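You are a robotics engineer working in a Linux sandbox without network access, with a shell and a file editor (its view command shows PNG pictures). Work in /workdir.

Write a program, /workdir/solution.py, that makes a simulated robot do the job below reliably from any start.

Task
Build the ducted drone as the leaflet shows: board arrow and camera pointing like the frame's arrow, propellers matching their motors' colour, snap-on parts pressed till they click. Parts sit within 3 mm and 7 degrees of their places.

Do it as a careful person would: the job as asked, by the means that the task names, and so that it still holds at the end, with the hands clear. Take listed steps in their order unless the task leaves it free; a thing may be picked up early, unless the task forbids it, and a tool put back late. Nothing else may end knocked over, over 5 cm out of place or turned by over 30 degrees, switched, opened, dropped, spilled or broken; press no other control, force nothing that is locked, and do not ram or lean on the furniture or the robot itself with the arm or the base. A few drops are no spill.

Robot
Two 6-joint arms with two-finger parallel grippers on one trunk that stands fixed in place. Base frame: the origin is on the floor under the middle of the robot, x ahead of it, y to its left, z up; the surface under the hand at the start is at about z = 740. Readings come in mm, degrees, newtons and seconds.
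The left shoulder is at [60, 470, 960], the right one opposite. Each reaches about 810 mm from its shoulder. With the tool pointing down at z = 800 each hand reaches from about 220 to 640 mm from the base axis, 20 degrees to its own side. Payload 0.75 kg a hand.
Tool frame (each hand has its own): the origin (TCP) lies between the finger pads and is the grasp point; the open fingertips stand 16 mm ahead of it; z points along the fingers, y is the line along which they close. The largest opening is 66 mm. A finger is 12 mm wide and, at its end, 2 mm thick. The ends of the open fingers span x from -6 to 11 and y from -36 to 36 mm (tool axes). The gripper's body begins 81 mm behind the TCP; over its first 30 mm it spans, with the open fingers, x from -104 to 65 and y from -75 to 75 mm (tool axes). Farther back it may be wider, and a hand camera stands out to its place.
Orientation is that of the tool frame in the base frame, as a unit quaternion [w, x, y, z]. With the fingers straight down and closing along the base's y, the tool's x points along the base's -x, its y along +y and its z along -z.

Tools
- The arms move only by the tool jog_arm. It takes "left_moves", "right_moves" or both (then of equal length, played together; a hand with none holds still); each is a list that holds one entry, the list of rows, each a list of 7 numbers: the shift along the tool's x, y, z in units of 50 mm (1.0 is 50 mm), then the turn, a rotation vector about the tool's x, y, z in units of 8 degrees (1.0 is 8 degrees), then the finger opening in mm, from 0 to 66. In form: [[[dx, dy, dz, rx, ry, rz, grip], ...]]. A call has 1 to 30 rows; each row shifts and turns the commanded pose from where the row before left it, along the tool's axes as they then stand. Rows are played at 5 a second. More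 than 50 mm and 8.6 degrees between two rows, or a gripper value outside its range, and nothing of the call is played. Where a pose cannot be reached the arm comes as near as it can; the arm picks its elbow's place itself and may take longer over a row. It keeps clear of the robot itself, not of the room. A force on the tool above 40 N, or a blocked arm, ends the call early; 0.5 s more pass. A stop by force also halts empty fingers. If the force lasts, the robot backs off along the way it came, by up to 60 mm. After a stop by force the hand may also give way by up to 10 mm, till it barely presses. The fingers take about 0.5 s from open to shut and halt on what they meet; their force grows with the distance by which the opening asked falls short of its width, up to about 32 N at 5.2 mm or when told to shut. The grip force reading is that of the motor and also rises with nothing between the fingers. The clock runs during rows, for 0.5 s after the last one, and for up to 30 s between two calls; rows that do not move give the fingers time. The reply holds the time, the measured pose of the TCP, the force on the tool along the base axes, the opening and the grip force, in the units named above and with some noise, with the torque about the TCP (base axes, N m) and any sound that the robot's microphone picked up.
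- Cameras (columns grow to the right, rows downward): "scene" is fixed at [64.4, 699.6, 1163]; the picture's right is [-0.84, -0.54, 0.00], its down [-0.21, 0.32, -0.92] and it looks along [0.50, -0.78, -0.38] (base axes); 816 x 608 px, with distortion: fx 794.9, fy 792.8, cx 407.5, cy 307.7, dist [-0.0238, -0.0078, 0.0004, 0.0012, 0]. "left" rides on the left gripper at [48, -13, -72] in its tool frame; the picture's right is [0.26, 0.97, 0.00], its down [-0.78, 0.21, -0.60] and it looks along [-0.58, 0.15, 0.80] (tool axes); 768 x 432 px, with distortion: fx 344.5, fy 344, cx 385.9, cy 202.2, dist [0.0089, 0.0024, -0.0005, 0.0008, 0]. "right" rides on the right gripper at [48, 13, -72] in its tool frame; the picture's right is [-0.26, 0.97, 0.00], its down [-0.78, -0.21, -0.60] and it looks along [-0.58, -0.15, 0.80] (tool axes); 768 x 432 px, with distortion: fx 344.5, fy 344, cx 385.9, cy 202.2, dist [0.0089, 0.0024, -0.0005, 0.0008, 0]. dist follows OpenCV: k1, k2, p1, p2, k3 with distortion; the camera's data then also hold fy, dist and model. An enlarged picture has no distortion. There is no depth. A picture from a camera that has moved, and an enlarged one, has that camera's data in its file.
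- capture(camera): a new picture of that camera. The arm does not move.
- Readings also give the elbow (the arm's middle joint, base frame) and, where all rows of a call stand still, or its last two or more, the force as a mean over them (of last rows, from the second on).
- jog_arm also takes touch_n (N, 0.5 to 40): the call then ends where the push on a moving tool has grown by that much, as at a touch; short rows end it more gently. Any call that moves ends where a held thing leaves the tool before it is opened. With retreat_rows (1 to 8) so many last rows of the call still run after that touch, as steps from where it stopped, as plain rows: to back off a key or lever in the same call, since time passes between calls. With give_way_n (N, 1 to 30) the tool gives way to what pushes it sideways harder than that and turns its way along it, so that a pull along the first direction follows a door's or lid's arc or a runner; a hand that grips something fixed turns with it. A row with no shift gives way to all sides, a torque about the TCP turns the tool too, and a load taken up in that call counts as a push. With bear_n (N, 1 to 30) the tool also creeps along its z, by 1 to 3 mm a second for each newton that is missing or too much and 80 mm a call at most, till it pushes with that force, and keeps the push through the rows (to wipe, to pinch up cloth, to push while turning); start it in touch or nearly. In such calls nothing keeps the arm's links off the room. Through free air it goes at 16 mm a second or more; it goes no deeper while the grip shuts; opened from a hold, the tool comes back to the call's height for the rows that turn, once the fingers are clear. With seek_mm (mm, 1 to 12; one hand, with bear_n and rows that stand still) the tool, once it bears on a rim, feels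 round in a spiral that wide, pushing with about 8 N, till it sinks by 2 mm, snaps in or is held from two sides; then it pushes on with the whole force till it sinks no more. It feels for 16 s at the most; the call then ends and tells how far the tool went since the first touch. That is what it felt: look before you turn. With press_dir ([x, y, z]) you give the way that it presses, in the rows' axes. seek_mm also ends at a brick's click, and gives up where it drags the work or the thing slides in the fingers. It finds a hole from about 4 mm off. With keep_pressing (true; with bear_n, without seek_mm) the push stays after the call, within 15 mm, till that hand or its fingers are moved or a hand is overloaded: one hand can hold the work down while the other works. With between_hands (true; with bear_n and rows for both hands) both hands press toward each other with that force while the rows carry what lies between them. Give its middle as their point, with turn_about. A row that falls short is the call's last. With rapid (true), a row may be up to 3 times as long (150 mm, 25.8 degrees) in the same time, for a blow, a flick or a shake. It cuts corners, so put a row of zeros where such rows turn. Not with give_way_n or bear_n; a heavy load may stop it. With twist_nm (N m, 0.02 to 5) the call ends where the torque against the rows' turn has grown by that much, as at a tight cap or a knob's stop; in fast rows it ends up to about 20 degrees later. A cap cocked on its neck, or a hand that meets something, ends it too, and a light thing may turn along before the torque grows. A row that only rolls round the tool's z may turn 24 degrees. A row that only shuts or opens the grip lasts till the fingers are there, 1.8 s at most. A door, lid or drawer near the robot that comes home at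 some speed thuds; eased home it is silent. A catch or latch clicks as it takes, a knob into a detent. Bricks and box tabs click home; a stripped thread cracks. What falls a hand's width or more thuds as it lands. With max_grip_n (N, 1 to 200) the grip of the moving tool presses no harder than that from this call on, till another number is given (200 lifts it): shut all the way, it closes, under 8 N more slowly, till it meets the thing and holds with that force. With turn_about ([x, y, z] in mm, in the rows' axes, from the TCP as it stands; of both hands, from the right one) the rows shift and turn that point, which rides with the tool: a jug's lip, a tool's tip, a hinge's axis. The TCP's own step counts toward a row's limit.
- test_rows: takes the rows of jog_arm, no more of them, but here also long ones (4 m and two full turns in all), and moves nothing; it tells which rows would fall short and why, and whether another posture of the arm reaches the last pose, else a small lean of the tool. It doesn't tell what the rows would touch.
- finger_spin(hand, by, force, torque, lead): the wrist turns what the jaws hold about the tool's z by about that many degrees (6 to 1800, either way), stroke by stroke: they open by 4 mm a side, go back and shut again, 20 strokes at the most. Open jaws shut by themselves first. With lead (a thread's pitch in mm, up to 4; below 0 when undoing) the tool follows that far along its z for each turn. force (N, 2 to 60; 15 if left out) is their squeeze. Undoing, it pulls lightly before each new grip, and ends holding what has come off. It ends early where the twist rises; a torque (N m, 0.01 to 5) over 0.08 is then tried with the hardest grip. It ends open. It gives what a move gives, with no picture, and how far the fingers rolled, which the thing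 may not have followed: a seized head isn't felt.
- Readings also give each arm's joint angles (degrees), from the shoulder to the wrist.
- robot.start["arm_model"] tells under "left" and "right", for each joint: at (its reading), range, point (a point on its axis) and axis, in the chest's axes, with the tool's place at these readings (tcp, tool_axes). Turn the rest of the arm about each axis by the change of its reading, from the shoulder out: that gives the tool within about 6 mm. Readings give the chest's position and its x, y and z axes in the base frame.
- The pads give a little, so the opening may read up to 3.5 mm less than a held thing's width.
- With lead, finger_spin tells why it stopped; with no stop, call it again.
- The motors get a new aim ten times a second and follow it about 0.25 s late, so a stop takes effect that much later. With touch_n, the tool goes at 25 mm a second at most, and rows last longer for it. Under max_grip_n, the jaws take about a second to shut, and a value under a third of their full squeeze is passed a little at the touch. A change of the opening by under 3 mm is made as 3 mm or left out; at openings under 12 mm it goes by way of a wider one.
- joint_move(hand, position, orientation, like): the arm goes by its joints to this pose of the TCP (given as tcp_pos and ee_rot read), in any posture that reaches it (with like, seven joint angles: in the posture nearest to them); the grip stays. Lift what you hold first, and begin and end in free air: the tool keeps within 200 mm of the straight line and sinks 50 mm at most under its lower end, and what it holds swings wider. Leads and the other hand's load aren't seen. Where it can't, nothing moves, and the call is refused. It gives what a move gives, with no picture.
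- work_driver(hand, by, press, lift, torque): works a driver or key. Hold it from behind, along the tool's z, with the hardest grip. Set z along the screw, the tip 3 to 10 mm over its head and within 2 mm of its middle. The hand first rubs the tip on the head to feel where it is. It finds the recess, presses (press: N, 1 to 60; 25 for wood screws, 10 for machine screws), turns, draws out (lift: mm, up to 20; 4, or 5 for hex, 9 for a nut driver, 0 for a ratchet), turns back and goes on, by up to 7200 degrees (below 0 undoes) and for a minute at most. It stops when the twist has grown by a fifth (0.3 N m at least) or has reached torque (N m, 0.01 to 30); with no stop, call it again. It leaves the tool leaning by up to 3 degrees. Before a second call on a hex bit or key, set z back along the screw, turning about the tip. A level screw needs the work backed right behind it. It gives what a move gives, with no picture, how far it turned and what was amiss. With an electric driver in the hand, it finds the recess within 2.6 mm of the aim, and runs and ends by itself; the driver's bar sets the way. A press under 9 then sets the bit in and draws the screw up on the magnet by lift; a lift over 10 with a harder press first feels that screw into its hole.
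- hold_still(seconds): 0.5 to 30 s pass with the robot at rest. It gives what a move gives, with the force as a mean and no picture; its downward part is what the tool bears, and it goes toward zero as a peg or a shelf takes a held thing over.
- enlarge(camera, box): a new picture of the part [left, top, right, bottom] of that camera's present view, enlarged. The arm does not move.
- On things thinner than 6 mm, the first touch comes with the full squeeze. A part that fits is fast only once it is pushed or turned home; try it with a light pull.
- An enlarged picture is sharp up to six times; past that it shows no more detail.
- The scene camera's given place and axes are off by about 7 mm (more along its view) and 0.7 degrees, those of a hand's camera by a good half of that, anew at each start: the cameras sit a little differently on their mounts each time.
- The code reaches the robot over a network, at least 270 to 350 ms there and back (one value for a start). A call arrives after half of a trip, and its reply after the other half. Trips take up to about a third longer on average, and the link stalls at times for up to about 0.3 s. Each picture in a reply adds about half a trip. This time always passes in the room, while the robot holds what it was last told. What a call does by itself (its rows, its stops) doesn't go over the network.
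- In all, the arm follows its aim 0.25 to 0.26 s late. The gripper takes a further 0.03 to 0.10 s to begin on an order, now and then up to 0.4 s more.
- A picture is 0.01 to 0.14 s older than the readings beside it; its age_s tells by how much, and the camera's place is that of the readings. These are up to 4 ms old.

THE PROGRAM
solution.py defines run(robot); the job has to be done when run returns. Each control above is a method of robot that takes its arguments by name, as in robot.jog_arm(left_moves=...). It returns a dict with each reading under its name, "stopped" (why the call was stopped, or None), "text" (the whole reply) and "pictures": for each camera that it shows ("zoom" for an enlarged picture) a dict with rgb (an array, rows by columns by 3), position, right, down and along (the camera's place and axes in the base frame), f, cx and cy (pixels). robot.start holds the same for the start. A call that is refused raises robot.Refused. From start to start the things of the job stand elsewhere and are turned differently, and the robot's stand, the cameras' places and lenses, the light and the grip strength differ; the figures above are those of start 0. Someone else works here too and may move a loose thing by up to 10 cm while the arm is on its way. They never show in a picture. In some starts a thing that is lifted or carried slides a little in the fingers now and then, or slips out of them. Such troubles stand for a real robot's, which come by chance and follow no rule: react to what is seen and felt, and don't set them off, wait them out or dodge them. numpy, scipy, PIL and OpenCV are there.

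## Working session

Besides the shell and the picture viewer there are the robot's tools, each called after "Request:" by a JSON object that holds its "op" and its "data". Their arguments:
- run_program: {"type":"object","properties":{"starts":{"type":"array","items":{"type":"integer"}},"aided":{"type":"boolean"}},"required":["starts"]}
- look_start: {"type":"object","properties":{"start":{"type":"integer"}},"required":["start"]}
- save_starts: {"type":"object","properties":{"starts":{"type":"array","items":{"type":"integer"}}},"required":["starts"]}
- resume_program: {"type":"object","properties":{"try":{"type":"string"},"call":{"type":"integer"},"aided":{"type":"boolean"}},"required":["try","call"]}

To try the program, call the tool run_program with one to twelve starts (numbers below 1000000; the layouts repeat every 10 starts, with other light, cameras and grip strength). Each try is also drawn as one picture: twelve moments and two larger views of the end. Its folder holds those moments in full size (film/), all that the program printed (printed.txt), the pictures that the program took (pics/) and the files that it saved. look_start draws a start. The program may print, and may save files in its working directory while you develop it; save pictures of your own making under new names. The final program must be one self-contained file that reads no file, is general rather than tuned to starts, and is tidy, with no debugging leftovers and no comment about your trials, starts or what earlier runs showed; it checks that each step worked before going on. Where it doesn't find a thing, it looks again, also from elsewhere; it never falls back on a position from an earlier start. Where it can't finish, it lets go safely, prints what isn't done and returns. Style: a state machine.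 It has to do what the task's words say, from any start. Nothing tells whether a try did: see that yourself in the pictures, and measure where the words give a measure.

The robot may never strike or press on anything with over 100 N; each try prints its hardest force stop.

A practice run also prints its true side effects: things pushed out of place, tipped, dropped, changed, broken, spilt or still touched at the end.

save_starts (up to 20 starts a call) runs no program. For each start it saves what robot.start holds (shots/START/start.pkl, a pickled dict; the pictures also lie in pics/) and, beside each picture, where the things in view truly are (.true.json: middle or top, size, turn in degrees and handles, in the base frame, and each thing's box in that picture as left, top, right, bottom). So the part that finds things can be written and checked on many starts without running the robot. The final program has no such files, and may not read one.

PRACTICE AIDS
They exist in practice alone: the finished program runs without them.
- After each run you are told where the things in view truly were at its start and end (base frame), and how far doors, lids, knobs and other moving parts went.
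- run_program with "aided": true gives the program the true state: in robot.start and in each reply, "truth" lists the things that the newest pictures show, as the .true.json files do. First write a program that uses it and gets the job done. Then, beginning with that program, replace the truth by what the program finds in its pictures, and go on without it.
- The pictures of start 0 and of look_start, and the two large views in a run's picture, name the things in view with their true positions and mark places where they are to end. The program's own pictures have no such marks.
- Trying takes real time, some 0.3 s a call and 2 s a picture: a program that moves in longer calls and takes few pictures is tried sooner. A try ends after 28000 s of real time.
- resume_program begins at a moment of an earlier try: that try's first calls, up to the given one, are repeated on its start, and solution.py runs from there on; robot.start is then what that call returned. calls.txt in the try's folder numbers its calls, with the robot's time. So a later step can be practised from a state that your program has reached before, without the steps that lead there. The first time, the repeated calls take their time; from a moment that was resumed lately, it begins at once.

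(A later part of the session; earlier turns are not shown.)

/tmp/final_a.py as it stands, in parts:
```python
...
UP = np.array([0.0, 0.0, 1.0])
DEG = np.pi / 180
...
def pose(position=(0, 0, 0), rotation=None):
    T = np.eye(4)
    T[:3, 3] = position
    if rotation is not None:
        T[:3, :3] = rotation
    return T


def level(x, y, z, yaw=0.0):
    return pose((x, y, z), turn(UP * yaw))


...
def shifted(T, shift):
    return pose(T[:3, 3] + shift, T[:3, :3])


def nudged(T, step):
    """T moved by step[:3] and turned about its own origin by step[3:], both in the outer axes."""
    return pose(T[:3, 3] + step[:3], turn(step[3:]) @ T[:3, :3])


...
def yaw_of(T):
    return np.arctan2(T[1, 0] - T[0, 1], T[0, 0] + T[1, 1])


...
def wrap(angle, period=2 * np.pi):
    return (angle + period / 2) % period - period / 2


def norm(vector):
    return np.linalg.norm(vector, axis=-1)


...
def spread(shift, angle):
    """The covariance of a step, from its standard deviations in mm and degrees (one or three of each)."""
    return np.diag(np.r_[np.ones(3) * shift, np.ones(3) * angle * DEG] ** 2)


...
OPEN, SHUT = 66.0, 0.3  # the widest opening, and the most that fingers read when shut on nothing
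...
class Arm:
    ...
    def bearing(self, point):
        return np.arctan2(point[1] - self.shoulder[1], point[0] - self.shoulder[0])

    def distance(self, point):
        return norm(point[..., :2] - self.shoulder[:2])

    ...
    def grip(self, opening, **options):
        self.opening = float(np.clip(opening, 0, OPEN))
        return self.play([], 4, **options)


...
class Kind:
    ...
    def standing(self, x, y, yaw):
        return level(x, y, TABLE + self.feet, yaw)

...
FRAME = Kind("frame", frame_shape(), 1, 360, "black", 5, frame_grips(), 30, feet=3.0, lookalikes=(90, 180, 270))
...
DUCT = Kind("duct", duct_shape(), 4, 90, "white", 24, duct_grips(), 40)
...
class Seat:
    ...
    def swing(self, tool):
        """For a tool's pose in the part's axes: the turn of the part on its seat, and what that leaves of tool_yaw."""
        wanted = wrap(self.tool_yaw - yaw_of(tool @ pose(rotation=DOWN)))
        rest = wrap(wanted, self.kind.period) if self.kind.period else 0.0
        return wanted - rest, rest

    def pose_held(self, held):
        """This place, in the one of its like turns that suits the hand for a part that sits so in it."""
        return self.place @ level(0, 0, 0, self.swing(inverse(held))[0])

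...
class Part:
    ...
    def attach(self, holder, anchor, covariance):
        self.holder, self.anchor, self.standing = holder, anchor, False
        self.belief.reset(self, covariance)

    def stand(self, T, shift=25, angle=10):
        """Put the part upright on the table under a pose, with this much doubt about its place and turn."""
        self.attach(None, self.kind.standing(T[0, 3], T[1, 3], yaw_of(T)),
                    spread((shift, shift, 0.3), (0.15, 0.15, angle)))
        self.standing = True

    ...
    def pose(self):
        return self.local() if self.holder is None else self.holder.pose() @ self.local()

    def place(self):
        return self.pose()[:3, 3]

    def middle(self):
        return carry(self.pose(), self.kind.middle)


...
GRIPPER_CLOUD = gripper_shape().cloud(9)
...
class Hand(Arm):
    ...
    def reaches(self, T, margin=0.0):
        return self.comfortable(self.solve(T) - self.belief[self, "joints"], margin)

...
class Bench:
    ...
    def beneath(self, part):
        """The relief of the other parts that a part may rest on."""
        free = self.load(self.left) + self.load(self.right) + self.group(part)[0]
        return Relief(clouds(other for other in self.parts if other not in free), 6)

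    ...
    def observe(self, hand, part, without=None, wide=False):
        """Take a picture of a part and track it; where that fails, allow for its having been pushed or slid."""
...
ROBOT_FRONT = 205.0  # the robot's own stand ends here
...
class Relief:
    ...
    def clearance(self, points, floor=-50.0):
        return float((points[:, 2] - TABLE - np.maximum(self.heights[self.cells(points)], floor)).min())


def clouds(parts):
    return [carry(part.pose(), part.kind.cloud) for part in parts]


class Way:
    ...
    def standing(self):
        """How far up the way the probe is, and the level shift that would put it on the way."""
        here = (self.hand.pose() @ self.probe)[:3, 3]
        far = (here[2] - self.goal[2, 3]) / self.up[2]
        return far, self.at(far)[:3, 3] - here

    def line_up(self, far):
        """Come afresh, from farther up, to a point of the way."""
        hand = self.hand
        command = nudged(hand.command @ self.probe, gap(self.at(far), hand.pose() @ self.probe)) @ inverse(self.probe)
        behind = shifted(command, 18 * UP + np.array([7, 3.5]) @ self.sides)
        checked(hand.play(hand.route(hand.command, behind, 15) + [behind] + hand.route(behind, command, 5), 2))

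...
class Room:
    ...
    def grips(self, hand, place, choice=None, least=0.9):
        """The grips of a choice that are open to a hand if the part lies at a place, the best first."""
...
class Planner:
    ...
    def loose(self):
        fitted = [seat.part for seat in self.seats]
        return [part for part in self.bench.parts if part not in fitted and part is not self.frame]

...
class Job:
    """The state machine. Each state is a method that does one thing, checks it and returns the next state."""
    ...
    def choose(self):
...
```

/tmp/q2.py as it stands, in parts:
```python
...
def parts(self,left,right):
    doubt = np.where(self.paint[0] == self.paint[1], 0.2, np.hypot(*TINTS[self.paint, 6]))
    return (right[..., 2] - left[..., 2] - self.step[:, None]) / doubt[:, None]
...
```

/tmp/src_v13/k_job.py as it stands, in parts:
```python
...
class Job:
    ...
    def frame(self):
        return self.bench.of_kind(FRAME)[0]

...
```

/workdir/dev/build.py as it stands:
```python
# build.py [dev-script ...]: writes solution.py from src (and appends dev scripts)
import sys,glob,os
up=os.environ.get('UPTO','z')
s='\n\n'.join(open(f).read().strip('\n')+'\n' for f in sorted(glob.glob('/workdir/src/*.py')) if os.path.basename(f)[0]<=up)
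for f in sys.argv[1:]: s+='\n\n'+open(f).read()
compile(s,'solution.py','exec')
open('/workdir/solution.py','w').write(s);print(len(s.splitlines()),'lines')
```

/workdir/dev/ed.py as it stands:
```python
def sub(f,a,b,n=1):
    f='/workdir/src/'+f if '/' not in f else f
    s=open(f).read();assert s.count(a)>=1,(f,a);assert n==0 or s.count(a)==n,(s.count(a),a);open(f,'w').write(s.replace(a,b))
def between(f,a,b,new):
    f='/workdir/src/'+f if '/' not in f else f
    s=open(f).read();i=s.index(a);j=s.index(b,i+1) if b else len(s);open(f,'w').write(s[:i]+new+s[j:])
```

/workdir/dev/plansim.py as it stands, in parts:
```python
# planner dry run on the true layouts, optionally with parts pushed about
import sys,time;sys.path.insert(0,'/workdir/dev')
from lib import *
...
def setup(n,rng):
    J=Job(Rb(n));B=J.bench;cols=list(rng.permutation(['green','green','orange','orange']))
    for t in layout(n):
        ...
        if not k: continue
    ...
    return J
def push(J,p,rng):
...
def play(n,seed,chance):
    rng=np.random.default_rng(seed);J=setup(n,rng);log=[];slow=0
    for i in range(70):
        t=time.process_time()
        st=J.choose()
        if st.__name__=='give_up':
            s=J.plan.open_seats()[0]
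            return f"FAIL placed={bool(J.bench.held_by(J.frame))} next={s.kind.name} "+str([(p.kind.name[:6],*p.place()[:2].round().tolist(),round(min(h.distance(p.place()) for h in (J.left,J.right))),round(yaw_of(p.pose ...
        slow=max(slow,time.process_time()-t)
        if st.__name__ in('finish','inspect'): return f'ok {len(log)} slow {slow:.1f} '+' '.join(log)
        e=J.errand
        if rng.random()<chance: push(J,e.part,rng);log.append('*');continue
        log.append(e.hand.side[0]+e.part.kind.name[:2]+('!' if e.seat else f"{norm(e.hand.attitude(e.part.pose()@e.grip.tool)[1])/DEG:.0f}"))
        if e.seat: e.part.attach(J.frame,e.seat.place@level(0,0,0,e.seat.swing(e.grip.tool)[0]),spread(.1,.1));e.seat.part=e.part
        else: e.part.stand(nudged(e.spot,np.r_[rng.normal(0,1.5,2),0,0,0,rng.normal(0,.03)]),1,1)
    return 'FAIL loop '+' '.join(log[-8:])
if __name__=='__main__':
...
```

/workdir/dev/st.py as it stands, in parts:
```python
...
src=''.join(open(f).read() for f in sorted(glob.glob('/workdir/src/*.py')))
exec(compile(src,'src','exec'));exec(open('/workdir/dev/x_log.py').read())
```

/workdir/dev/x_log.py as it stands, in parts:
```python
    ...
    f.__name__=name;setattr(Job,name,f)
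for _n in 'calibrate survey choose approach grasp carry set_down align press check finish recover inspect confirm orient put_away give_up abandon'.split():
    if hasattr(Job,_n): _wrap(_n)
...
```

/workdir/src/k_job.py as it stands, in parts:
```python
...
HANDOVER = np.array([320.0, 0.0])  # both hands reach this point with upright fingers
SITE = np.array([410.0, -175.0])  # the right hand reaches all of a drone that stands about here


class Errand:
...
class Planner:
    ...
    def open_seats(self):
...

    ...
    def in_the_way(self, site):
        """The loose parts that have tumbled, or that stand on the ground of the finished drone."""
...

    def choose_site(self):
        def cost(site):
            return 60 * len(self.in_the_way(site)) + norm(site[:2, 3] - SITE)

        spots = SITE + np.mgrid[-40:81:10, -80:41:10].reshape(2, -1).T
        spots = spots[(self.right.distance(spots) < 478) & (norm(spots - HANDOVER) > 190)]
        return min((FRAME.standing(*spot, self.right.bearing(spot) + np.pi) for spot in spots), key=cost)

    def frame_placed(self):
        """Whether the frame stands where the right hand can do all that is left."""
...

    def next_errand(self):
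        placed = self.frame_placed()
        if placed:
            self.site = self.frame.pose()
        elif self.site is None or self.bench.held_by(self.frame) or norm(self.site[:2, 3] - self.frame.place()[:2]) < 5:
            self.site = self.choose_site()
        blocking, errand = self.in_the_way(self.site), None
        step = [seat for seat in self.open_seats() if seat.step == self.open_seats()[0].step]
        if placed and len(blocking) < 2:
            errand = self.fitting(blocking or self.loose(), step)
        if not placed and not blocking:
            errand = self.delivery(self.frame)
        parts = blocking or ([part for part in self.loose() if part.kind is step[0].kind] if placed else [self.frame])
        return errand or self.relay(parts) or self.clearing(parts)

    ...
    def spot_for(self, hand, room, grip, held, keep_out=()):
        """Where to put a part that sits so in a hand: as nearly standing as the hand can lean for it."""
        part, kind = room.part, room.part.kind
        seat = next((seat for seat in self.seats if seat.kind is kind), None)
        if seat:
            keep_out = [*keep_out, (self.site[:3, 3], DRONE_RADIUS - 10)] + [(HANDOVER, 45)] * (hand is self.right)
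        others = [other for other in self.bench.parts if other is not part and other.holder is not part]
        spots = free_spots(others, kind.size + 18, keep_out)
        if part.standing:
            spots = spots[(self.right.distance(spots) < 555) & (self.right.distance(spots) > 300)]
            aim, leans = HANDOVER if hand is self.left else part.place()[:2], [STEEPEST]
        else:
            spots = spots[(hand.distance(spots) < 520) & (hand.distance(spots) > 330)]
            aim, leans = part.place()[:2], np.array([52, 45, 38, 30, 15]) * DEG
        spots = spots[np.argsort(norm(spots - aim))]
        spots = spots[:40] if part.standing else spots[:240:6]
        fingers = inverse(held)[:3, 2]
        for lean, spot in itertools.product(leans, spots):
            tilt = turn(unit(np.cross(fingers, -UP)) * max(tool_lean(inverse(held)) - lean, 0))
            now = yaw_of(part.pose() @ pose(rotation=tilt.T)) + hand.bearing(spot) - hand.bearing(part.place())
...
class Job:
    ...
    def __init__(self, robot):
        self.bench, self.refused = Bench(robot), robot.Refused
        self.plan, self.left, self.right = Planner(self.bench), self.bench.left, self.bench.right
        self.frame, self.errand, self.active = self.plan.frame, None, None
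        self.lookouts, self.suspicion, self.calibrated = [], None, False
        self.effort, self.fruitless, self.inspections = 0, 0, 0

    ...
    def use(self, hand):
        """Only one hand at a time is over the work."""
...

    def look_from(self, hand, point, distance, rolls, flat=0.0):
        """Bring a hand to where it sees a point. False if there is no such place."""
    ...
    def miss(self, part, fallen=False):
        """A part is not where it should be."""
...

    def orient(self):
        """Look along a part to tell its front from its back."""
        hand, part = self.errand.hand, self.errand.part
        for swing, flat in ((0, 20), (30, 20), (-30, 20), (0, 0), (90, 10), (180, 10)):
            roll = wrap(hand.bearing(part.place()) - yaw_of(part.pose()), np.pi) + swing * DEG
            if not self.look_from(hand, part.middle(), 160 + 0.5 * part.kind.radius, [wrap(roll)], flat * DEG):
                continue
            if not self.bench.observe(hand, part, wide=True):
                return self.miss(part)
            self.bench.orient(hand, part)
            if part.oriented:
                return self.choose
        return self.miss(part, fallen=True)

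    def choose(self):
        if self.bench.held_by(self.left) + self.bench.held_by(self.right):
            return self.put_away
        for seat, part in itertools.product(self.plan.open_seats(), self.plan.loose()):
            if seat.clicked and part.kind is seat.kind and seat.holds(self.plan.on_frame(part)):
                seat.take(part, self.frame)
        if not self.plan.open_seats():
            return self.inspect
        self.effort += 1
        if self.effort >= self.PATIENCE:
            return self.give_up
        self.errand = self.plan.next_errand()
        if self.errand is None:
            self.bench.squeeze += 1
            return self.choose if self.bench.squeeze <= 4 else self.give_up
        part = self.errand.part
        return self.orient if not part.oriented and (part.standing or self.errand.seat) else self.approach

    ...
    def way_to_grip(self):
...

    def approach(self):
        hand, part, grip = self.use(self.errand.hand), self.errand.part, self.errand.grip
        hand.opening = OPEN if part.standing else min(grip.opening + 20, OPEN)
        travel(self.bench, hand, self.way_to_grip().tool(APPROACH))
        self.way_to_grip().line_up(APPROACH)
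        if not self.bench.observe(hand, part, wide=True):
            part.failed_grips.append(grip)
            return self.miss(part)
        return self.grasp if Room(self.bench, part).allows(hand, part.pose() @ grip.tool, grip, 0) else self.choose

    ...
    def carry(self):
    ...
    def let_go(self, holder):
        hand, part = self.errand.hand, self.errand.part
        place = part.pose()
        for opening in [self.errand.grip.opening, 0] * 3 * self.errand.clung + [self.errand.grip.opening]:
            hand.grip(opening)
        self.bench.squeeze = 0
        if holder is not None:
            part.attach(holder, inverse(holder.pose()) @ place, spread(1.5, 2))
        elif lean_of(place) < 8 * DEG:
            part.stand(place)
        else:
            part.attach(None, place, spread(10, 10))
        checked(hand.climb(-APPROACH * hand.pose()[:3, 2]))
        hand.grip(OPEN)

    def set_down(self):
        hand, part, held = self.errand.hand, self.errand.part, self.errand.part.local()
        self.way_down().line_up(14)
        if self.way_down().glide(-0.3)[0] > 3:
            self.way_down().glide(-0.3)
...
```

```bash
cd /workdir; cat dev/ed.py; cat dev/lib.py | head -20; cat > dev/loops.py <<'E'
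# planner dry run that reports loops: layouts jittered, set-downs biased
import sys;sys.path.insert(0,'/workdir/dev')
from plansim import *
def play2(seed,chance):
    rng=np.random.default_rng(seed);J=setup(seed%10,rng);log=[];bias=rng.normal(0,1.2,2);off=rng.normal(0,4,2)
    for h in (J.left,J.right): J.bench.belief.mean[J.bench.belief.slots[h,'joints']]=rng.normal(0,1,6)*np.array([.5,.4,.4,1.5,1.5,1.5])*DEG
    for p in J.bench.parts: p.stand(shifted(p.pose(),np.r_[off,0]),1,1)
    for i in range(70):
        st=J.choose()
        if st.__name__=='give_up': return 'FAIL giveup '+' '.join(log)
        if st.__name__ in('finish','inspect'):
            rep=max(len(list(g)) for k,g in itertools.groupby(l for l in log if l!='*' and '!' not in l.split('@')[0] or '!' in l))
            return f'ok {len(log)} rep {rep} '+' '.join(log)
        e=J.errand
        if rng.random()<chance: push(J,e.part if rng.random()<.6 else rng.choice(J.plan.loose()),rng);log.append('*');continue
        log.append(e.hand.side[0]+e.part.kind.name[:2]+str(J.bench.parts.index(e.part))+('!' if e.seat else ''))
        if e.seat: e.part.attach(J.frame,e.seat.place@level(0,0,0,e.seat.swing(e.grip.tool)[0]),spread(.1,.1));e.seat.part=e.part
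        else: e.part.stand(nudged(e.spot,np.r_[bias+rng.normal(0,.5,2),0,0,0,rng.normal(0,.02)]),1,1)
    return 'FAIL loop '+' '.join(log[-8:])
chance=float(sys.argv[1]);a,b=int(sys.argv[2]),int(sys.argv[3]);N=[]
for seed in range(a,b):
    r=play2(seed,chance)
    if 'FAIL' in r or int(r.split()[3])>2: print(seed,r[:230],flush=True)
    else: N.append(int(r.split()[1]))
print('clean',len(N),'of',b-a,'mean errands',np.mean(N),'max',max(N))
E
python3 dev/build.py; (timeout 500 python3 dev/loops.py 0 0 60 > /tmp/l0.txt 2>&1 &  timeout 500 python3 dev/loops.py 0.12 100 150 > /tmp/l1.txt 2>&1; wait); cat /tmp/l0.txt /tmp/l1.txt
```

```text
def sub(f,a,b,n=1):
    f='/workdir/src/'+f if '/' not in f else f
    s=open(f).read();assert s.count(a)>=1,(f,a);assert n==0 or s.count(a)==n,(s.count(a),a);open(f,'w').write(s.replace(a,b))
def between(f,a,b,new):
    f='/workdir/src/'+f if '/' not in f else f
    s=open(f).read();i=s.index(a);j=s.index(b,i+1) if b else len(s);open(f,'w').write(s[:i]+new+s[j:])
import glob,pickle,sys,os,json
def load(upto='z'):
    return ''.join(open(f).read() for f in sorted(glob.glob('/workdir/src/*.py')) if os.path.basename(f)[0]<=upto)
exec(compile(load(os.environ.get('UPTO','z')),'src','exec'))
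np.set_printoptions(precision=2,suppress=True,linewidth=200)
from PIL import Image
def draw(view,fits=(),outlines=(),label='',scale=1):
    im=np.clip(view.rgb,0,255).astype(np.uint8)
    if scale!=1: im=cv2.resize(im,None,fx=scale,fy=scale,interpolation=cv2.INTER_CUBIC)
    def dots(px,hits):
        for p,h in zip(px,hits):
            q=(p+.5)*scale-.5
            cv2.circle(im,(int(round(q[0]*8)),int(round(q[1]*8))),6,(0,255,0) if h>.35 else (255,0,255),-1,cv2.LINE_AA,3)
    for f in fits:
        if hasattr(f,'outline'): dots(f.outline.pixels,f.hits)
    for o in outlines: dots(o.pixels,np.ones(len(o.pixels)))
    cv2.putText(im,label,(4,16),0,.55,(255,255,0),1,cv2.LINE_AA)
    return im
def montage(ims,path,cols=2,w=None):
    if w: ims=[cv2.resize(i,(w,int(i.shape[0]*w/i.shape[1])),interpolation=cv2.INTER_AREA) for i in ims]
2286 lines
18 ok 57 rep 36 rfr0 rfr0 rfr0 rfr0 rfr0 rfr0 rfr0 rfr0 rfr0 rfr0 rfr0 rfr0 rfr0 rfr0 rfr0 rfr0 rfr0 rfr0 rfr0 rfr0 rfr0 rfr0 rfr0 rfr0 rfr0 rfr0 rfr0 rfr0 rfr0 rfr0 rfr0 rfr0 rfr0 rfr0 rfr0 rfr0 rfl1! rca10 rca10! rdu3! rdu4 rdu4! l
19 FAIL loop rfr0 rfr0 rfr0 rfr0 rfr0 rfr0 rfr0 rfr0
39 ok 24 rep 3 rdu3 rfr0 rfr0 rfr0 rfl1! rca10 rca10! rdu4! rdu3! ldu2 rdu2! ldu5 rdu5! lgr6 rgr6! lor9 ror9! lor8 ror8! lgr7 rgr7! rba11! lan12 ran12!
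48 ok 23 rep 3 rfr0 rfr0 rfr0 rfl1! rca10 rca10! rdu3! rdu4! ldu2 rdu2! ldu5 rdu5! lgr7 rgr7! lor9 ror9! lor8 ror8! lgr6 rgr6! rba11! lan12 ran12!
58 FAIL loop rfr0 rfr0 rfr0 rfr0 rfr0 rfr0 rfr0 rfr0
clean 55 of 60 mean errands 21.618181818181817 max 23
Traceback (most recent call last):
  File "/workdir/dev/loops.py", line 22, in <module>
    r=play2(seed,chance)
  File "/workdir/dev/loops.py", line 16, in play2
    log.append(e.hand.side[0]+e.part.kind.name[:2]+str(J.bench.parts.index(e.part))+('!' if e.seat else ''))
               ^^^^^^
AttributeError: 'NoneType' object has no attribute 'hand'
```

```bash
cd /workdir; python3 - <<'E'
import sys;sys.path.insert(0,'dev')
from ed import *
f='k_job.py'
between(f,"    def choose_site(self):","    def next_errand(self):",'''    def workable(self, T, spare=0.0):
        """Whether the right hand can do all that is left on a frame at a pose, with so many mm to spare."""
        tools = [T @ seat.pose_held(seat.grips[0].held) @ seat.grips[0].tool for seat in self.open_seats()]
        return (norm(T[:2, 3] - HANDOVER) > 170 + spare and norm(T[:2, 3] - SITE) < 130 - spare
                and abs(wrap(yaw_of(T) - self.right.bearing(T[:3, 3]) - np.pi)) < 35 * DEG
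                and all(self.right.reaches(shifted(tool, z * UP), 0.6 + spare / 12) for tool in tools for z in (0, 60))
                and all(carry(tool, GRIPPER_CLOUD)[:, 0].min() > ROBOT_FRONT + 10 + spare for tool in tools))

    def choose_site(self):
        spots = SITE + np.mgrid[-20:81:10, -80:41:10].reshape(2, -1).T
        spots = spots[(self.right.distance(spots) < 478) & (norm(spots - HANDOVER) > 190)]
        sites = [FRAME.standing(*spot, self.right.bearing(spot) + np.pi) for spot in spots]
        sites.sort(key=lambda site: 60 * len(self.in_the_way(site)) + norm(site[:2, 3] - SITE))
        return next((site for site in sites if self.workable(site, 15)), sites[0])

''')
sub(f,"placed = self.frame_placed()","placed = self.frame.standing and self.frame.oriented and self.workable(self.frame.pose())")
sub(f,"DRONE_RADIUS - 10)","DRONE_RADIUS)")
sub(f,"""            spots = spots[(self.right.distance(spots) < 555) & (self.right.distance(spots) > 300)]
""","""            spots = spots[(self.right.distance(spots) < 555) & (self.right.distance(spots) > 300)]
            spots = spots[norm(spots - part.place()[:2]) > 15]
""")
sub(f,"self.lookouts, self.suspicion, self.calibrated = [], None, False","self.lookouts, self.unsure, self.suspicion, self.calibrated = [], [], None, False")
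sub(f,'''    def orient(self):
''','''    def distrust(self):
        """Something may have been pushed into the hand's way, so the loose parts round about are to be seen again."""
        place, own = self.errand.hand.pose()[:3, 3], self.errand.part
        self.unsure = [part for part in self.plan.loose() if part is not own
                       and norm((part.place() - place)[:2]) < PUSHED + part.kind.radius + own.kind.radius]

    def review(self):
        """See whether a part is still in its place, unless another lies over it."""
        part = self.unsure.pop()
        hand = self.left if part.place()[1] > 10 else self.right
        if (part in self.plan.loose() and self.bench.beneath(part).clearance(clouds([part])[0]) > 0
                and self.look_from(hand, part.middle(), 200, np.array([0, 25, -25]) * DEG)
                and not self.bench.observe(hand, part, wide=True)):
            return self.miss(part)
        return self.choose

    def orient(self):
''')
sub(f,'''            return self.put_away
        for seat, part in itertools.product''','''            return self.put_away
        if self.unsure:
            return self.review
        for seat, part in itertools.product''')
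sub(f,'''        hand, part, grip = self.use(self.errand.hand), self.errand.part, self.errand.grip
        spot = self.plan.spot_for(hand''','''        hand, part, grip = self.use(self.errand.hand), self.errand.part, self.errand.grip
        self.distrust()
        spot = self.plan.spot_for(hand''')
sub(f,'''        hand.grip(OPEN)
        return self.miss(part, fallen=True)

    def align''','''        hand.grip(OPEN)
        if part.standing:
            self.distrust()
        return self.miss(part, fallen=True)

    def align''')
sub(f,'''        part.failed_grips.append(grip)
        self.way_to_grip().line_up(34)''','''        if len(part.failed_grips) > 1:
            self.distrust()
        part.failed_grips.append(grip)
        self.way_to_grip().line_up(34)''')
sub(f,"""SITE = np.array([410.0, -175.0])  # the right hand reaches all of a drone that stands about here
""","""SITE = np.array([410.0, -175.0])  # the right hand reaches all of a drone that stands about here
PUSHED = 100.0  # someone else may move a loose part this far
""")
sub('dev/loops.py',"        e=J.errand\n","        if st.__name__=='choose': continue\n        e=J.errand\n")
sub('dev/x_log.py',"confirm orient put_away","confirm orient review put_away")
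E
python3 dev/build.py; (timeout 560 python3 dev/loops.py 0 0 100 > /tmp/l0.txt 2>&1 &  timeout 560 python3 dev/loops.py 0.12 100 190 > /tmp/l1.txt 2>&1; wait); cat /tmp/l0.txt /tmp/l1.txt
```

```text
2308 lines
clean 100 of 100 mean errands 21.72 max 23
125 FAIL giveup rdu3 * rfr0 rfl1! rca10! rdu4! rdu3! ldu2 rdu2! ldu5 rdu5! * lgr7 rgr7! lor6 ror6! lor9 ror9!
clean 89 of 90 mean errands 24.98876404494382 max 33
```

```bash
cd /workdir; cat > dev/x_shift.py <<'E'
# ---- dev: falsifies the believed place of a part once, as if it had been moved unseen
SHIFTS=[((407,-259),(440,-350)),((469,-291),(500,-390)),((402,-255),(400,-350)),((418,-257),(430,-352)),((462,-289),(455,-385)),((490,-264),(540,-345))]
_choose=Job.choose
def choose(s):
    if not hasattr(s,'shifted'):
        s.shifted=True
        for a,b in SHIFTS:
            for p in s.bench.parts:
                if p.kind is DUCT and norm(p.place()[:2]-a)<9 and s.shifted is True:
                    print('SHIFT',p.place(),b);p.stand(level(*b,0,yaw_of(p.pose())),1,1);s.shifted=1
    return _choose(s)
Job.choose=choose
E
python3 dev/build.py dev/x_shift.py dev/x_log.py; cat > /tmp/s125.py <<'E'
import sys;sys.path.insert(0,'/workdir/dev');sys.argv=['x','0','0','1']
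exec(open('/workdir/dev/loops.py').read().split("chance=float")[0].replace("return 'FAIL giveup '","return str([(p.kind.name,p.place().round(),round(yaw_of(p.pose())/DEG),[round(h.distance(p.place())) for h in (J.left,J.right)]) for p in J.plan.loose()])+'FAIL giveup '"))
print(play2(125,0.12))
E
python3 /tmp/s125.py
```

```text
2486 lines
[('green propeller', array([686., 127., 740.]), 175, [714, 865]), ('battery', array([ 544., -368.,  740.]), -84, [968, 494]), ('antenna', array([659., 255., 740.]), -153, [636, 940])]FAIL giveup rdu3 * rfr0 rfl1! rca10! rdu4! rdu3! ldu2 rdu2! ldu5 rdu5! * lgr7 rgr7! lor6 ror6! lor9 ror9!
```

Request:
{"op": "run_program", "data": {"starts": [9,8,5,7,4,6], "aided": true}}

```text
start 9: the program ran to its end; ended at 2308 s after 1440 calls; force stops 0; side effects: none; picture: runs/031_start9/film.png
truly, at the start (base frame, mm): ducted drone frame middle [568.0, -104.0, 756.0], turned -106.0 degrees; flight board middle [365.0, -378.0, 746.0], turned -47.0 degrees; propeller duct middle [471.0, 88.0, 753.0], turned -68.0 degrees; propeller duct middle [407.0, -259.0, 753.0], turned -86.0 degrees; propeller duct middle [528.0, -268.0, 753.0], turned -51.0 degrees; propeller duct middle [602.0, 115.0, 753.0], turned -91.0 degrees; push-on propeller middle [368.0, 140.0, 748.0], turned -123.0 degrees; push-on propeller middle [549.0, 214.0, 748.0], turned -94.0 degrees; push-on propeller middle [605.0, 228.0, 748.0], turned -94.0 degrees; push-on propeller middle [466.0, 208.0, 748.0], turned -112.0 degrees; camera canopy middle [720.0, -379.0, 754.0], turned -77.0 degrees; clip-in battery middle [543.0, -429.0, 749.0], turned 13.0 degrees; video antenna middle [663.0, 228.0, 762.0], turned -118.0 degrees; thumb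 nut middle [450.0, 337.0, 746.0], turned -90.0 degrees; thumb nut middle [508.0, 337.0, 746.0], turned -90.0 degrees; spacer middle [450.0, 387.0, 752.0], turned -90.0 degrees
truly, at the end (base frame, mm): ducted drone frame middle [405.0, -172.0, 756.0], turned -49.0 degrees; propeller duct middle [484.0, -180.0, 760.0], turned -139.0 degrees; propeller duct middle [326.0, -163.0, 760.0], turned -49.0 degrees; propeller duct middle [402.0, -251.0, 760.0], turned -48.0 degrees; propeller duct middle [408.0, -92.0, 760.0], turned -48.0 degrees; push-on propeller middle [326.0, -163.0, 772.0], turned 131.0 degrees; push-on propeller middle [408.0, -92.0, 772.0], turned 132.0 degrees; push-on propeller middle [484.0, -180.0, 772.0], turned 131.0 degrees; push-on propeller middle [402.0, -251.0, 772.0], turned 132.0 degrees; camera canopy middle [404.0, -172.0, 762.0], turned -49.0 degrees; clip-in battery middle [405.0, -172.0, 780.0], turned 132.0 degrees; video antenna middle [442.0, -140.0, 770.0], turned 159.0 degrees; spacer middle [450.0, 387.0, 752.0], turned -90.0 degrees; thumb nut middle [450.0, 337.0, 746.0], turned -90.0 degrees; top plate middle [480.0, 475.0, 748.0], turned -95.0 degrees; spacer middle [508.0, 387.0, 752.0], turned -90.0 degrees
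The drone is built.

start 8: the program ran to its end; ended at 4078 s after 2615 calls; force stops 3, the hardest at 46 N; side effects: duct ring2 is still touched; picture: runs/031_start8/film.png
truly, at the start (base frame, mm): ducted drone frame middle [539.0, -114.0, 756.0], turned -54.0 degrees; flight board middle [550.0, -440.0, 746.0], turned -94.0 degrees; propeller duct middle [501.0, 55.0, 753.0], turned -80.0 degrees; propeller duct middle [469.0, -291.0, 753.0], turned -85.0 degrees; propeller duct middle [629.0, -292.0, 753.0], turned -104.0 degrees; propeller duct middle [637.0, 71.0, 753.0], turned -101.0 degrees; push-on propeller middle [395.0, 112.0, 748.0], turned -84.0 degrees; push-on propeller middle [443.0, 215.0, 748.0], turned -103.0 degrees; push-on propeller middle [672.0, 192.0, 748.0], turned -103.0 degrees; push-on propeller middle [527.0, 164.0, 748.0], turned -99.0 degrees; camera canopy middle [685.0, -413.0, 754.0], turned -99.0 degrees; clip-in battery middle [546.0, -369.0, 749.0], turned 1.0 degrees; video antenna middle [601.0, 145.0, 762.0], turned -78.0 degrees; thumb nut middle [450.0, 337.0, 746.0], turned -90.0 degrees; thumb nut middle [508.0, 337.0, 746.0], turned -90.0 degrees; spacer middle [450.0, 387.0, 752.0], turned -90.0 degrees
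truly, at the end (base frame, mm): ducted drone frame middle [446.0, -141.0, 756.0], turned -23.0 degrees; propeller duct middle [501.0, 55.0, 753.0], turned -80.0 degrees; propeller duct middle [479.0, -212.0, 778.0], turned 157.0 degrees; propeller duct middle [542.0, -174.0, 753.0], turned -115.0 degrees; propeller duct middle [637.0, 71.0, 753.0], turned -101.0 degrees; push-on propeller middle [395.0, 112.0, 748.0], turned -84.0 degrees; push-on propeller middle [443.0, 215.0, 748.0], turned -103.0 degrees; push-on propeller middle [672.0, 192.0, 748.0], turned -103.0 degrees; push-on propeller middle [527.0, 164.0, 748.0], turned -99.0 degrees; camera canopy middle [445.0, -141.0, 762.0], turned -23.0 degrees; clip-in battery middle [546.0, -369.0, 749.0], turned 1.0 degrees; video antenna middle [601.0, 145.0, 762.0], turned -78.0 degrees; spacer middle [450.0, 387.0, 752.0], turned -90.0 degrees; thumb nut middle [450.0, 337.0, 746.0], turned -90.0 degrees; top plate middle [480.0, 475.0, 748.0], turned -95.0 degrees; spacer middle [508.0, 387.0, 752.0], turned -90.0 degrees
); the commande
Setback: the arm was stopped: stopped in row 2 (right hand): the force on the tool passed its limit at 46 N (the readings are from after the stop); the commande
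Setback: the fingers did not get down round the duct
Setback: the duct was lost from sight
Setback: the fingers did not get down round the duct
Setback: the fingers did not get down round the duct
Setback: the fingers did not get down round the duct
Setback: the fingers did not get down round the duct
Setback: the fingers did not get down round the duct
    if time.process_time()>globals().get('CPU',700) or _LOG['calls']>globals().get('CALLS',2600): raise RuntimeError('Error: dev limit')
RuntimeError: Error: dev limit

start 5: the program ran to its end; ended at 2344 s after 1412 calls; force stops 0; side effects: none; picture: runs/031_start5/film.png
truly, at the start (base frame, mm): ducted drone frame middle [561.0, -122.0, 756.0], turned -91.0 degrees; flight board middle [324.0, -356.0, 746.0], turned -79.0 degrees; propeller duct middle [398.0, 54.0, 753.0], turned -67.0 degrees; propeller duct middle [402.0, -255.0, 753.0], turned -68.0 degrees; propeller duct middle [578.0, -258.0, 753.0], turned -92.0 degrees; propeller duct middle [520.0, 81.0, 753.0], turned -76.0 degrees; push-on propeller middle [322.0, 196.0, 748.0], turned -50.0 degrees; push-on propeller middle [607.0, 242.0, 748.0], turned -98.0 degrees; push-on propeller middle [612.0, 90.0, 748.0], turned -101.0 degrees; push-on propeller middle [479.0, 225.0, 748.0], turned -109.0 degrees; camera canopy middle [610.0, -416.0, 754.0], turned -89.0 degrees; clip-in battery middle [547.0, -366.0, 749.0], turned 6.0 degrees; video antenna middle [662.0, 257.0, 762.0], turned -63.0 degrees; thumb nut middle [450.0, 337.0, 746.0], turned -90.0 degrees; thumb nut middle [508.0, 337.0, 746.0], turned -90.0 degrees; spacer middle [450.0, 387.0, 752.0], turned -90.0 degrees
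truly, at the end (base frame, mm): ducted drone frame middle [416.0, -170.0, 756.0], turned -50.0 degrees; propeller duct middle [494.0, -179.0, 760.0], turned -139.0 degrees; propeller duct middle [337.0, -161.0, 760.0], turned -50.0 degrees; propeller duct middle [412.0, -249.0, 760.0], turned -49.0 degrees; propeller duct middle [419.0, -91.0, 760.0], turned -49.0 degrees; push-on propeller middle [337.0, -161.0, 772.0], turned 131.0 degrees; push-on propeller middle [419.0, -91.0, 772.0], turned 131.0 degrees; push-on propeller middle [494.0, -179.0, 772.0], turned 131.0 degrees; push-on propeller middle [412.0, -249.0, 772.0], turned 131.0 degrees; camera canopy middle [415.0, -170.0, 762.0], turned -49.0 degrees; clip-in battery middle [416.0, -170.0, 780.0], turned -49.0 degrees; video antenna middle [453.0, -138.0, 770.0], turned -140.0 degrees; spacer middle [450.0, 387.0, 752.0], turned -90.0 degrees; thumb nut middle [450.0, 337.0, 746.0], turned -90.0 degrees; top plate middle [480.0, 475.0, 748.0], turned -95.0 degrees; spacer middle [508.0, 387.0, 752.0], turned -90.0 degrees
The drone is built.

start 7: the program ran to its end; ended at 2331 s after 1508 calls; force stops 0; side effects: none; picture: runs/031_start7/film.png
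truly, at the start (base frame, mm): ducted drone frame middle [587.0, -107.0, 756.0], turned -75.0 degrees; flight board middle [496.0, -429.0, 746.0], turned -104.0 degrees; propeller duct middle [500.0, 65.0, 753.0], turned -112.0 degrees; propeller duct middle [418.0, -257.0, 753.0], turned -114.0 degrees; propeller duct middle [624.0, -265.0, 753.0], turned -96.0 degrees; propeller duct middle [637.0, 60.0, 753.0], turned -92.0 degrees; push-on propeller middle [423.0, 239.0, 748.0], turned -111.0 degrees; push-on propeller middle [553.0, 258.0, 748.0], turned -78.0 degrees; push-on propeller middle [623.0, 240.0, 748.0], turned -67.0 degrees; push-on propeller middle [501.0, 195.0, 748.0], turned -111.0 degrees; camera canopy middle [645.0, -353.0, 754.0], turned -84.0 degrees; clip-in battery middle [553.0, -395.0, 749.0], turned 25.0 degrees; video antenna middle [656.0, 176.0, 762.0], turned -118.0 degrees; thumb nut middle [450.0, 337.0, 746.0], turned -90.0 degrees
truly, at the end (base frame, mm): ducted drone frame middle [410.0, -171.0, 756.0], turned -49.0 degrees; propeller duct middle [331.0, -162.0, 760.0], turned -139.0 degrees; propeller duct middle [407.0, -250.0, 760.0], turned -139.0 degrees; propeller duct middle [489.0, -180.0, 760.0], turned -49.0 degrees; propeller duct middle [414.0, -92.0, 760.0], turned -139.0 degrees; push-on propeller middle [331.0, -162.0, 772.0], turned 130.0 degrees; push-on propeller middle [414.0, -92.0, 772.0], turned 131.0 degrees; push-on propeller middle [489.0, -180.0, 772.0], turned 131.0 degrees; push-on propeller middle [407.0, -250.0, 772.0], turned 131.0 degrees; camera canopy middle [410.0, -171.0, 762.0], turned -49.0 degrees; clip-in battery middle [410.0, -171.0, 780.0], turned 131.0 degrees; video antenna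 middle [447.0, -139.0, 770.0], turned 160.0 degrees; spacer middle [450.0, 387.0, 752.0], turned -90.0 degrees; thumb nut middle [450.0, 337.0, 746.0], turned -90.0 degrees; top plate middle [480.0, 475.0, 748.0], turned -95.0 degrees; spacer middle [508.0, 387.0, 752.0], turned -90.0 degrees
Setback: the fingers did not get down round the canopy
The drone is built.

start 4: the program ran to its end; ended at 2132 s after 1382 calls; force stops 0; side effects: none; picture: runs/031_start4/film.png
truly, at the start (base frame, mm): ducted drone frame middle [531.0, -91.0, 756.0], turned -72.0 degrees; propeller duct middle [477.0, 100.0, 753.0], turned -82.0 degrees; propeller duct middle [462.0, -289.0, 753.0], turned -76.0 degrees; propeller duct middle [652.0, -268.0, 753.0], turned -99.0 degrees; propeller duct middle [649.0, 67.0, 753.0], turned -80.0 degrees; push-on propeller middle [353.0, 142.0, 748.0], turned -113.0 degrees; push-on propeller middle [456.0, 228.0, 748.0], turned -74.0 degrees; push-on propeller middle [649.0, 202.0, 748.0], turned -79.0 degrees; push-on propeller middle [553.0, 250.0, 748.0], turned -71.0 degrees; camera canopy middle [632.0, -401.0, 754.0], turned -84.0 degrees; clip-in battery middle [520.0, -418.0, 749.0], turned 7.0 degrees; video antenna middle [553.0, 145.0, 762.0], turned -69.0 degrees; thumb nut middle [450.0, 337.0, 746.0], turned -90.0 degrees; thumb nut middle [508.0, 337.0, 746.0], turned -90.0 degrees; spacer middle [450.0, 387.0, 752.0], turned -90.0 degrees; spacer middle [508.0, 387.0, 752.0], turned -90.0 degrees
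truly, at the end (base frame, mm): ducted drone frame middle [408.0, -181.0, 756.0], turned -49.0 degrees; propeller duct middle [329.0, -173.0, 760.0], turned -139.0 degrees; propeller duct middle [406.0, -260.0, 760.0], turned -49.0 degrees; propeller duct middle [487.0, -189.0, 760.0], turned -49.0 degrees; propeller duct middle [411.0, -102.0, 760.0], turned -140.0 degrees; push-on propeller middle [329.0, -173.0, 772.0], turned 130.0 degrees; push-on propeller middle [406.0, -260.0, 772.0], turned 131.0 degrees; push-on propeller middle [487.0, -189.0, 772.0], turned 130.0 degrees; push-on propeller middle [411.0, -102.0, 772.0], turned 131.0 degrees; camera canopy middle [408.0, -181.0, 762.0], turned -49.0 degrees; clip-in battery middle [408.0, -181.0, 780.0], turned 131.0 degrees; video antenna middle [445.0, -149.0, 770.0], turned -126.0 degrees; spacer middle [450.0, 387.0, 752.0], turned -90.0 degrees; thumb nut middle [450.0, 337.0, 746.0], turned -90.0 degrees; top plate middle [480.0, 475.0, 748.0], turned -95.0 degrees; spacer middle [508.0, 387.0, 752.0], turned -90.0 degrees
The drone is built.

start 6: the program ran to its end; ended at 2083 s after 1368 calls; force stops 0; side effects: none; picture: runs/031_start6/film.png
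truly, at the start (base frame, mm): ducted drone frame middle [524.0, -111.0, 756.0], turned -86.0 degrees; flight board middle [324.0, -291.0, 746.0], turned -79.0 degrees; propeller duct middle [439.0, 102.0, 753.0], turned -65.0 degrees; propeller duct middle [490.0, -264.0, 753.0], turned -66.0 degrees; propeller duct middle [676.0, -264.0, 753.0], turned -98.0 degrees; propeller duct middle [573.0, 108.0, 753.0], turned -103.0 degrees; push-on propeller middle [358.0, 222.0, 748.0], turned -91.0 degrees; push-on propeller middle [571.0, 213.0, 748.0], turned -90.0 degrees; push-on propeller middle [620.0, 216.0, 748.0], turned -89.0 degrees; push-on propeller middle [468.0, 240.0, 748.0], turned -101.0 degrees; camera canopy middle [607.0, -360.0, 754.0], turned -82.0 degrees; clip-in battery middle [504.0, -418.0, 749.0], turned -13.0 degrees; video antenna middle [678.0, 191.0, 762.0], turned -68.0 degrees; thumb nut middle [450.0, 337.0, 746.0], turned -90.0 degrees; thumb nut middle [508.0, 337.0, 746.0], turned -90.0 degrees; spacer middle [450.0, 387.0, 752.0], turned -90.0 degrees
truly, at the end (base frame, mm): ducted drone frame middle [418.0, -173.0, 756.0], turned -50.0 degrees; propeller duct middle [339.0, -164.0, 760.0], turned -140.0 degrees; propeller duct middle [414.0, -253.0, 760.0], turned -140.0 degrees; propeller duct middle [421.0, -94.0, 760.0], turned -50.0 degrees; propeller duct middle [496.0, -183.0, 760.0], turned -140.0 degrees; push-on propeller middle [339.0, -164.0, 772.0], turned 130.0 degrees; push-on propeller middle [421.0, -94.0, 772.0], turned 130.0 degrees; push-on propeller middle [496.0, -183.0, 772.0], turned 130.0 degrees; push-on propeller middle [414.0, -253.0, 772.0], turned 130.0 degrees; camera canopy middle [417.0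, -174.0, 762.0], turned -50.0 degrees; clip-in battery middle [418.0, -173.0, 780.0], turned -50.0 degrees; video antenna middle [455.0, -142.0, 770.0], turned -127.0 degrees; spacer middle [450.0, 387.0, 752.0], turned -90.0 degrees; thumb nut middle [450.0, 337.0, 746.0], turned -90.0 degrees; top plate middle [480.0, 475.0, 748.0], turned -95.0 degrees; spacer middle [508.0, 387.0, 752.0], turned -90.0 degrees
Setback: the arm was stopped: stopped in row 5 (right hand): the held thing left the tool; the commanded pose is now the measured one
Setback: the arm was stopped: stopped in row 4 (right hand): the held thing left the tool; the commanded pose is now the measured one
The drone is built.
```

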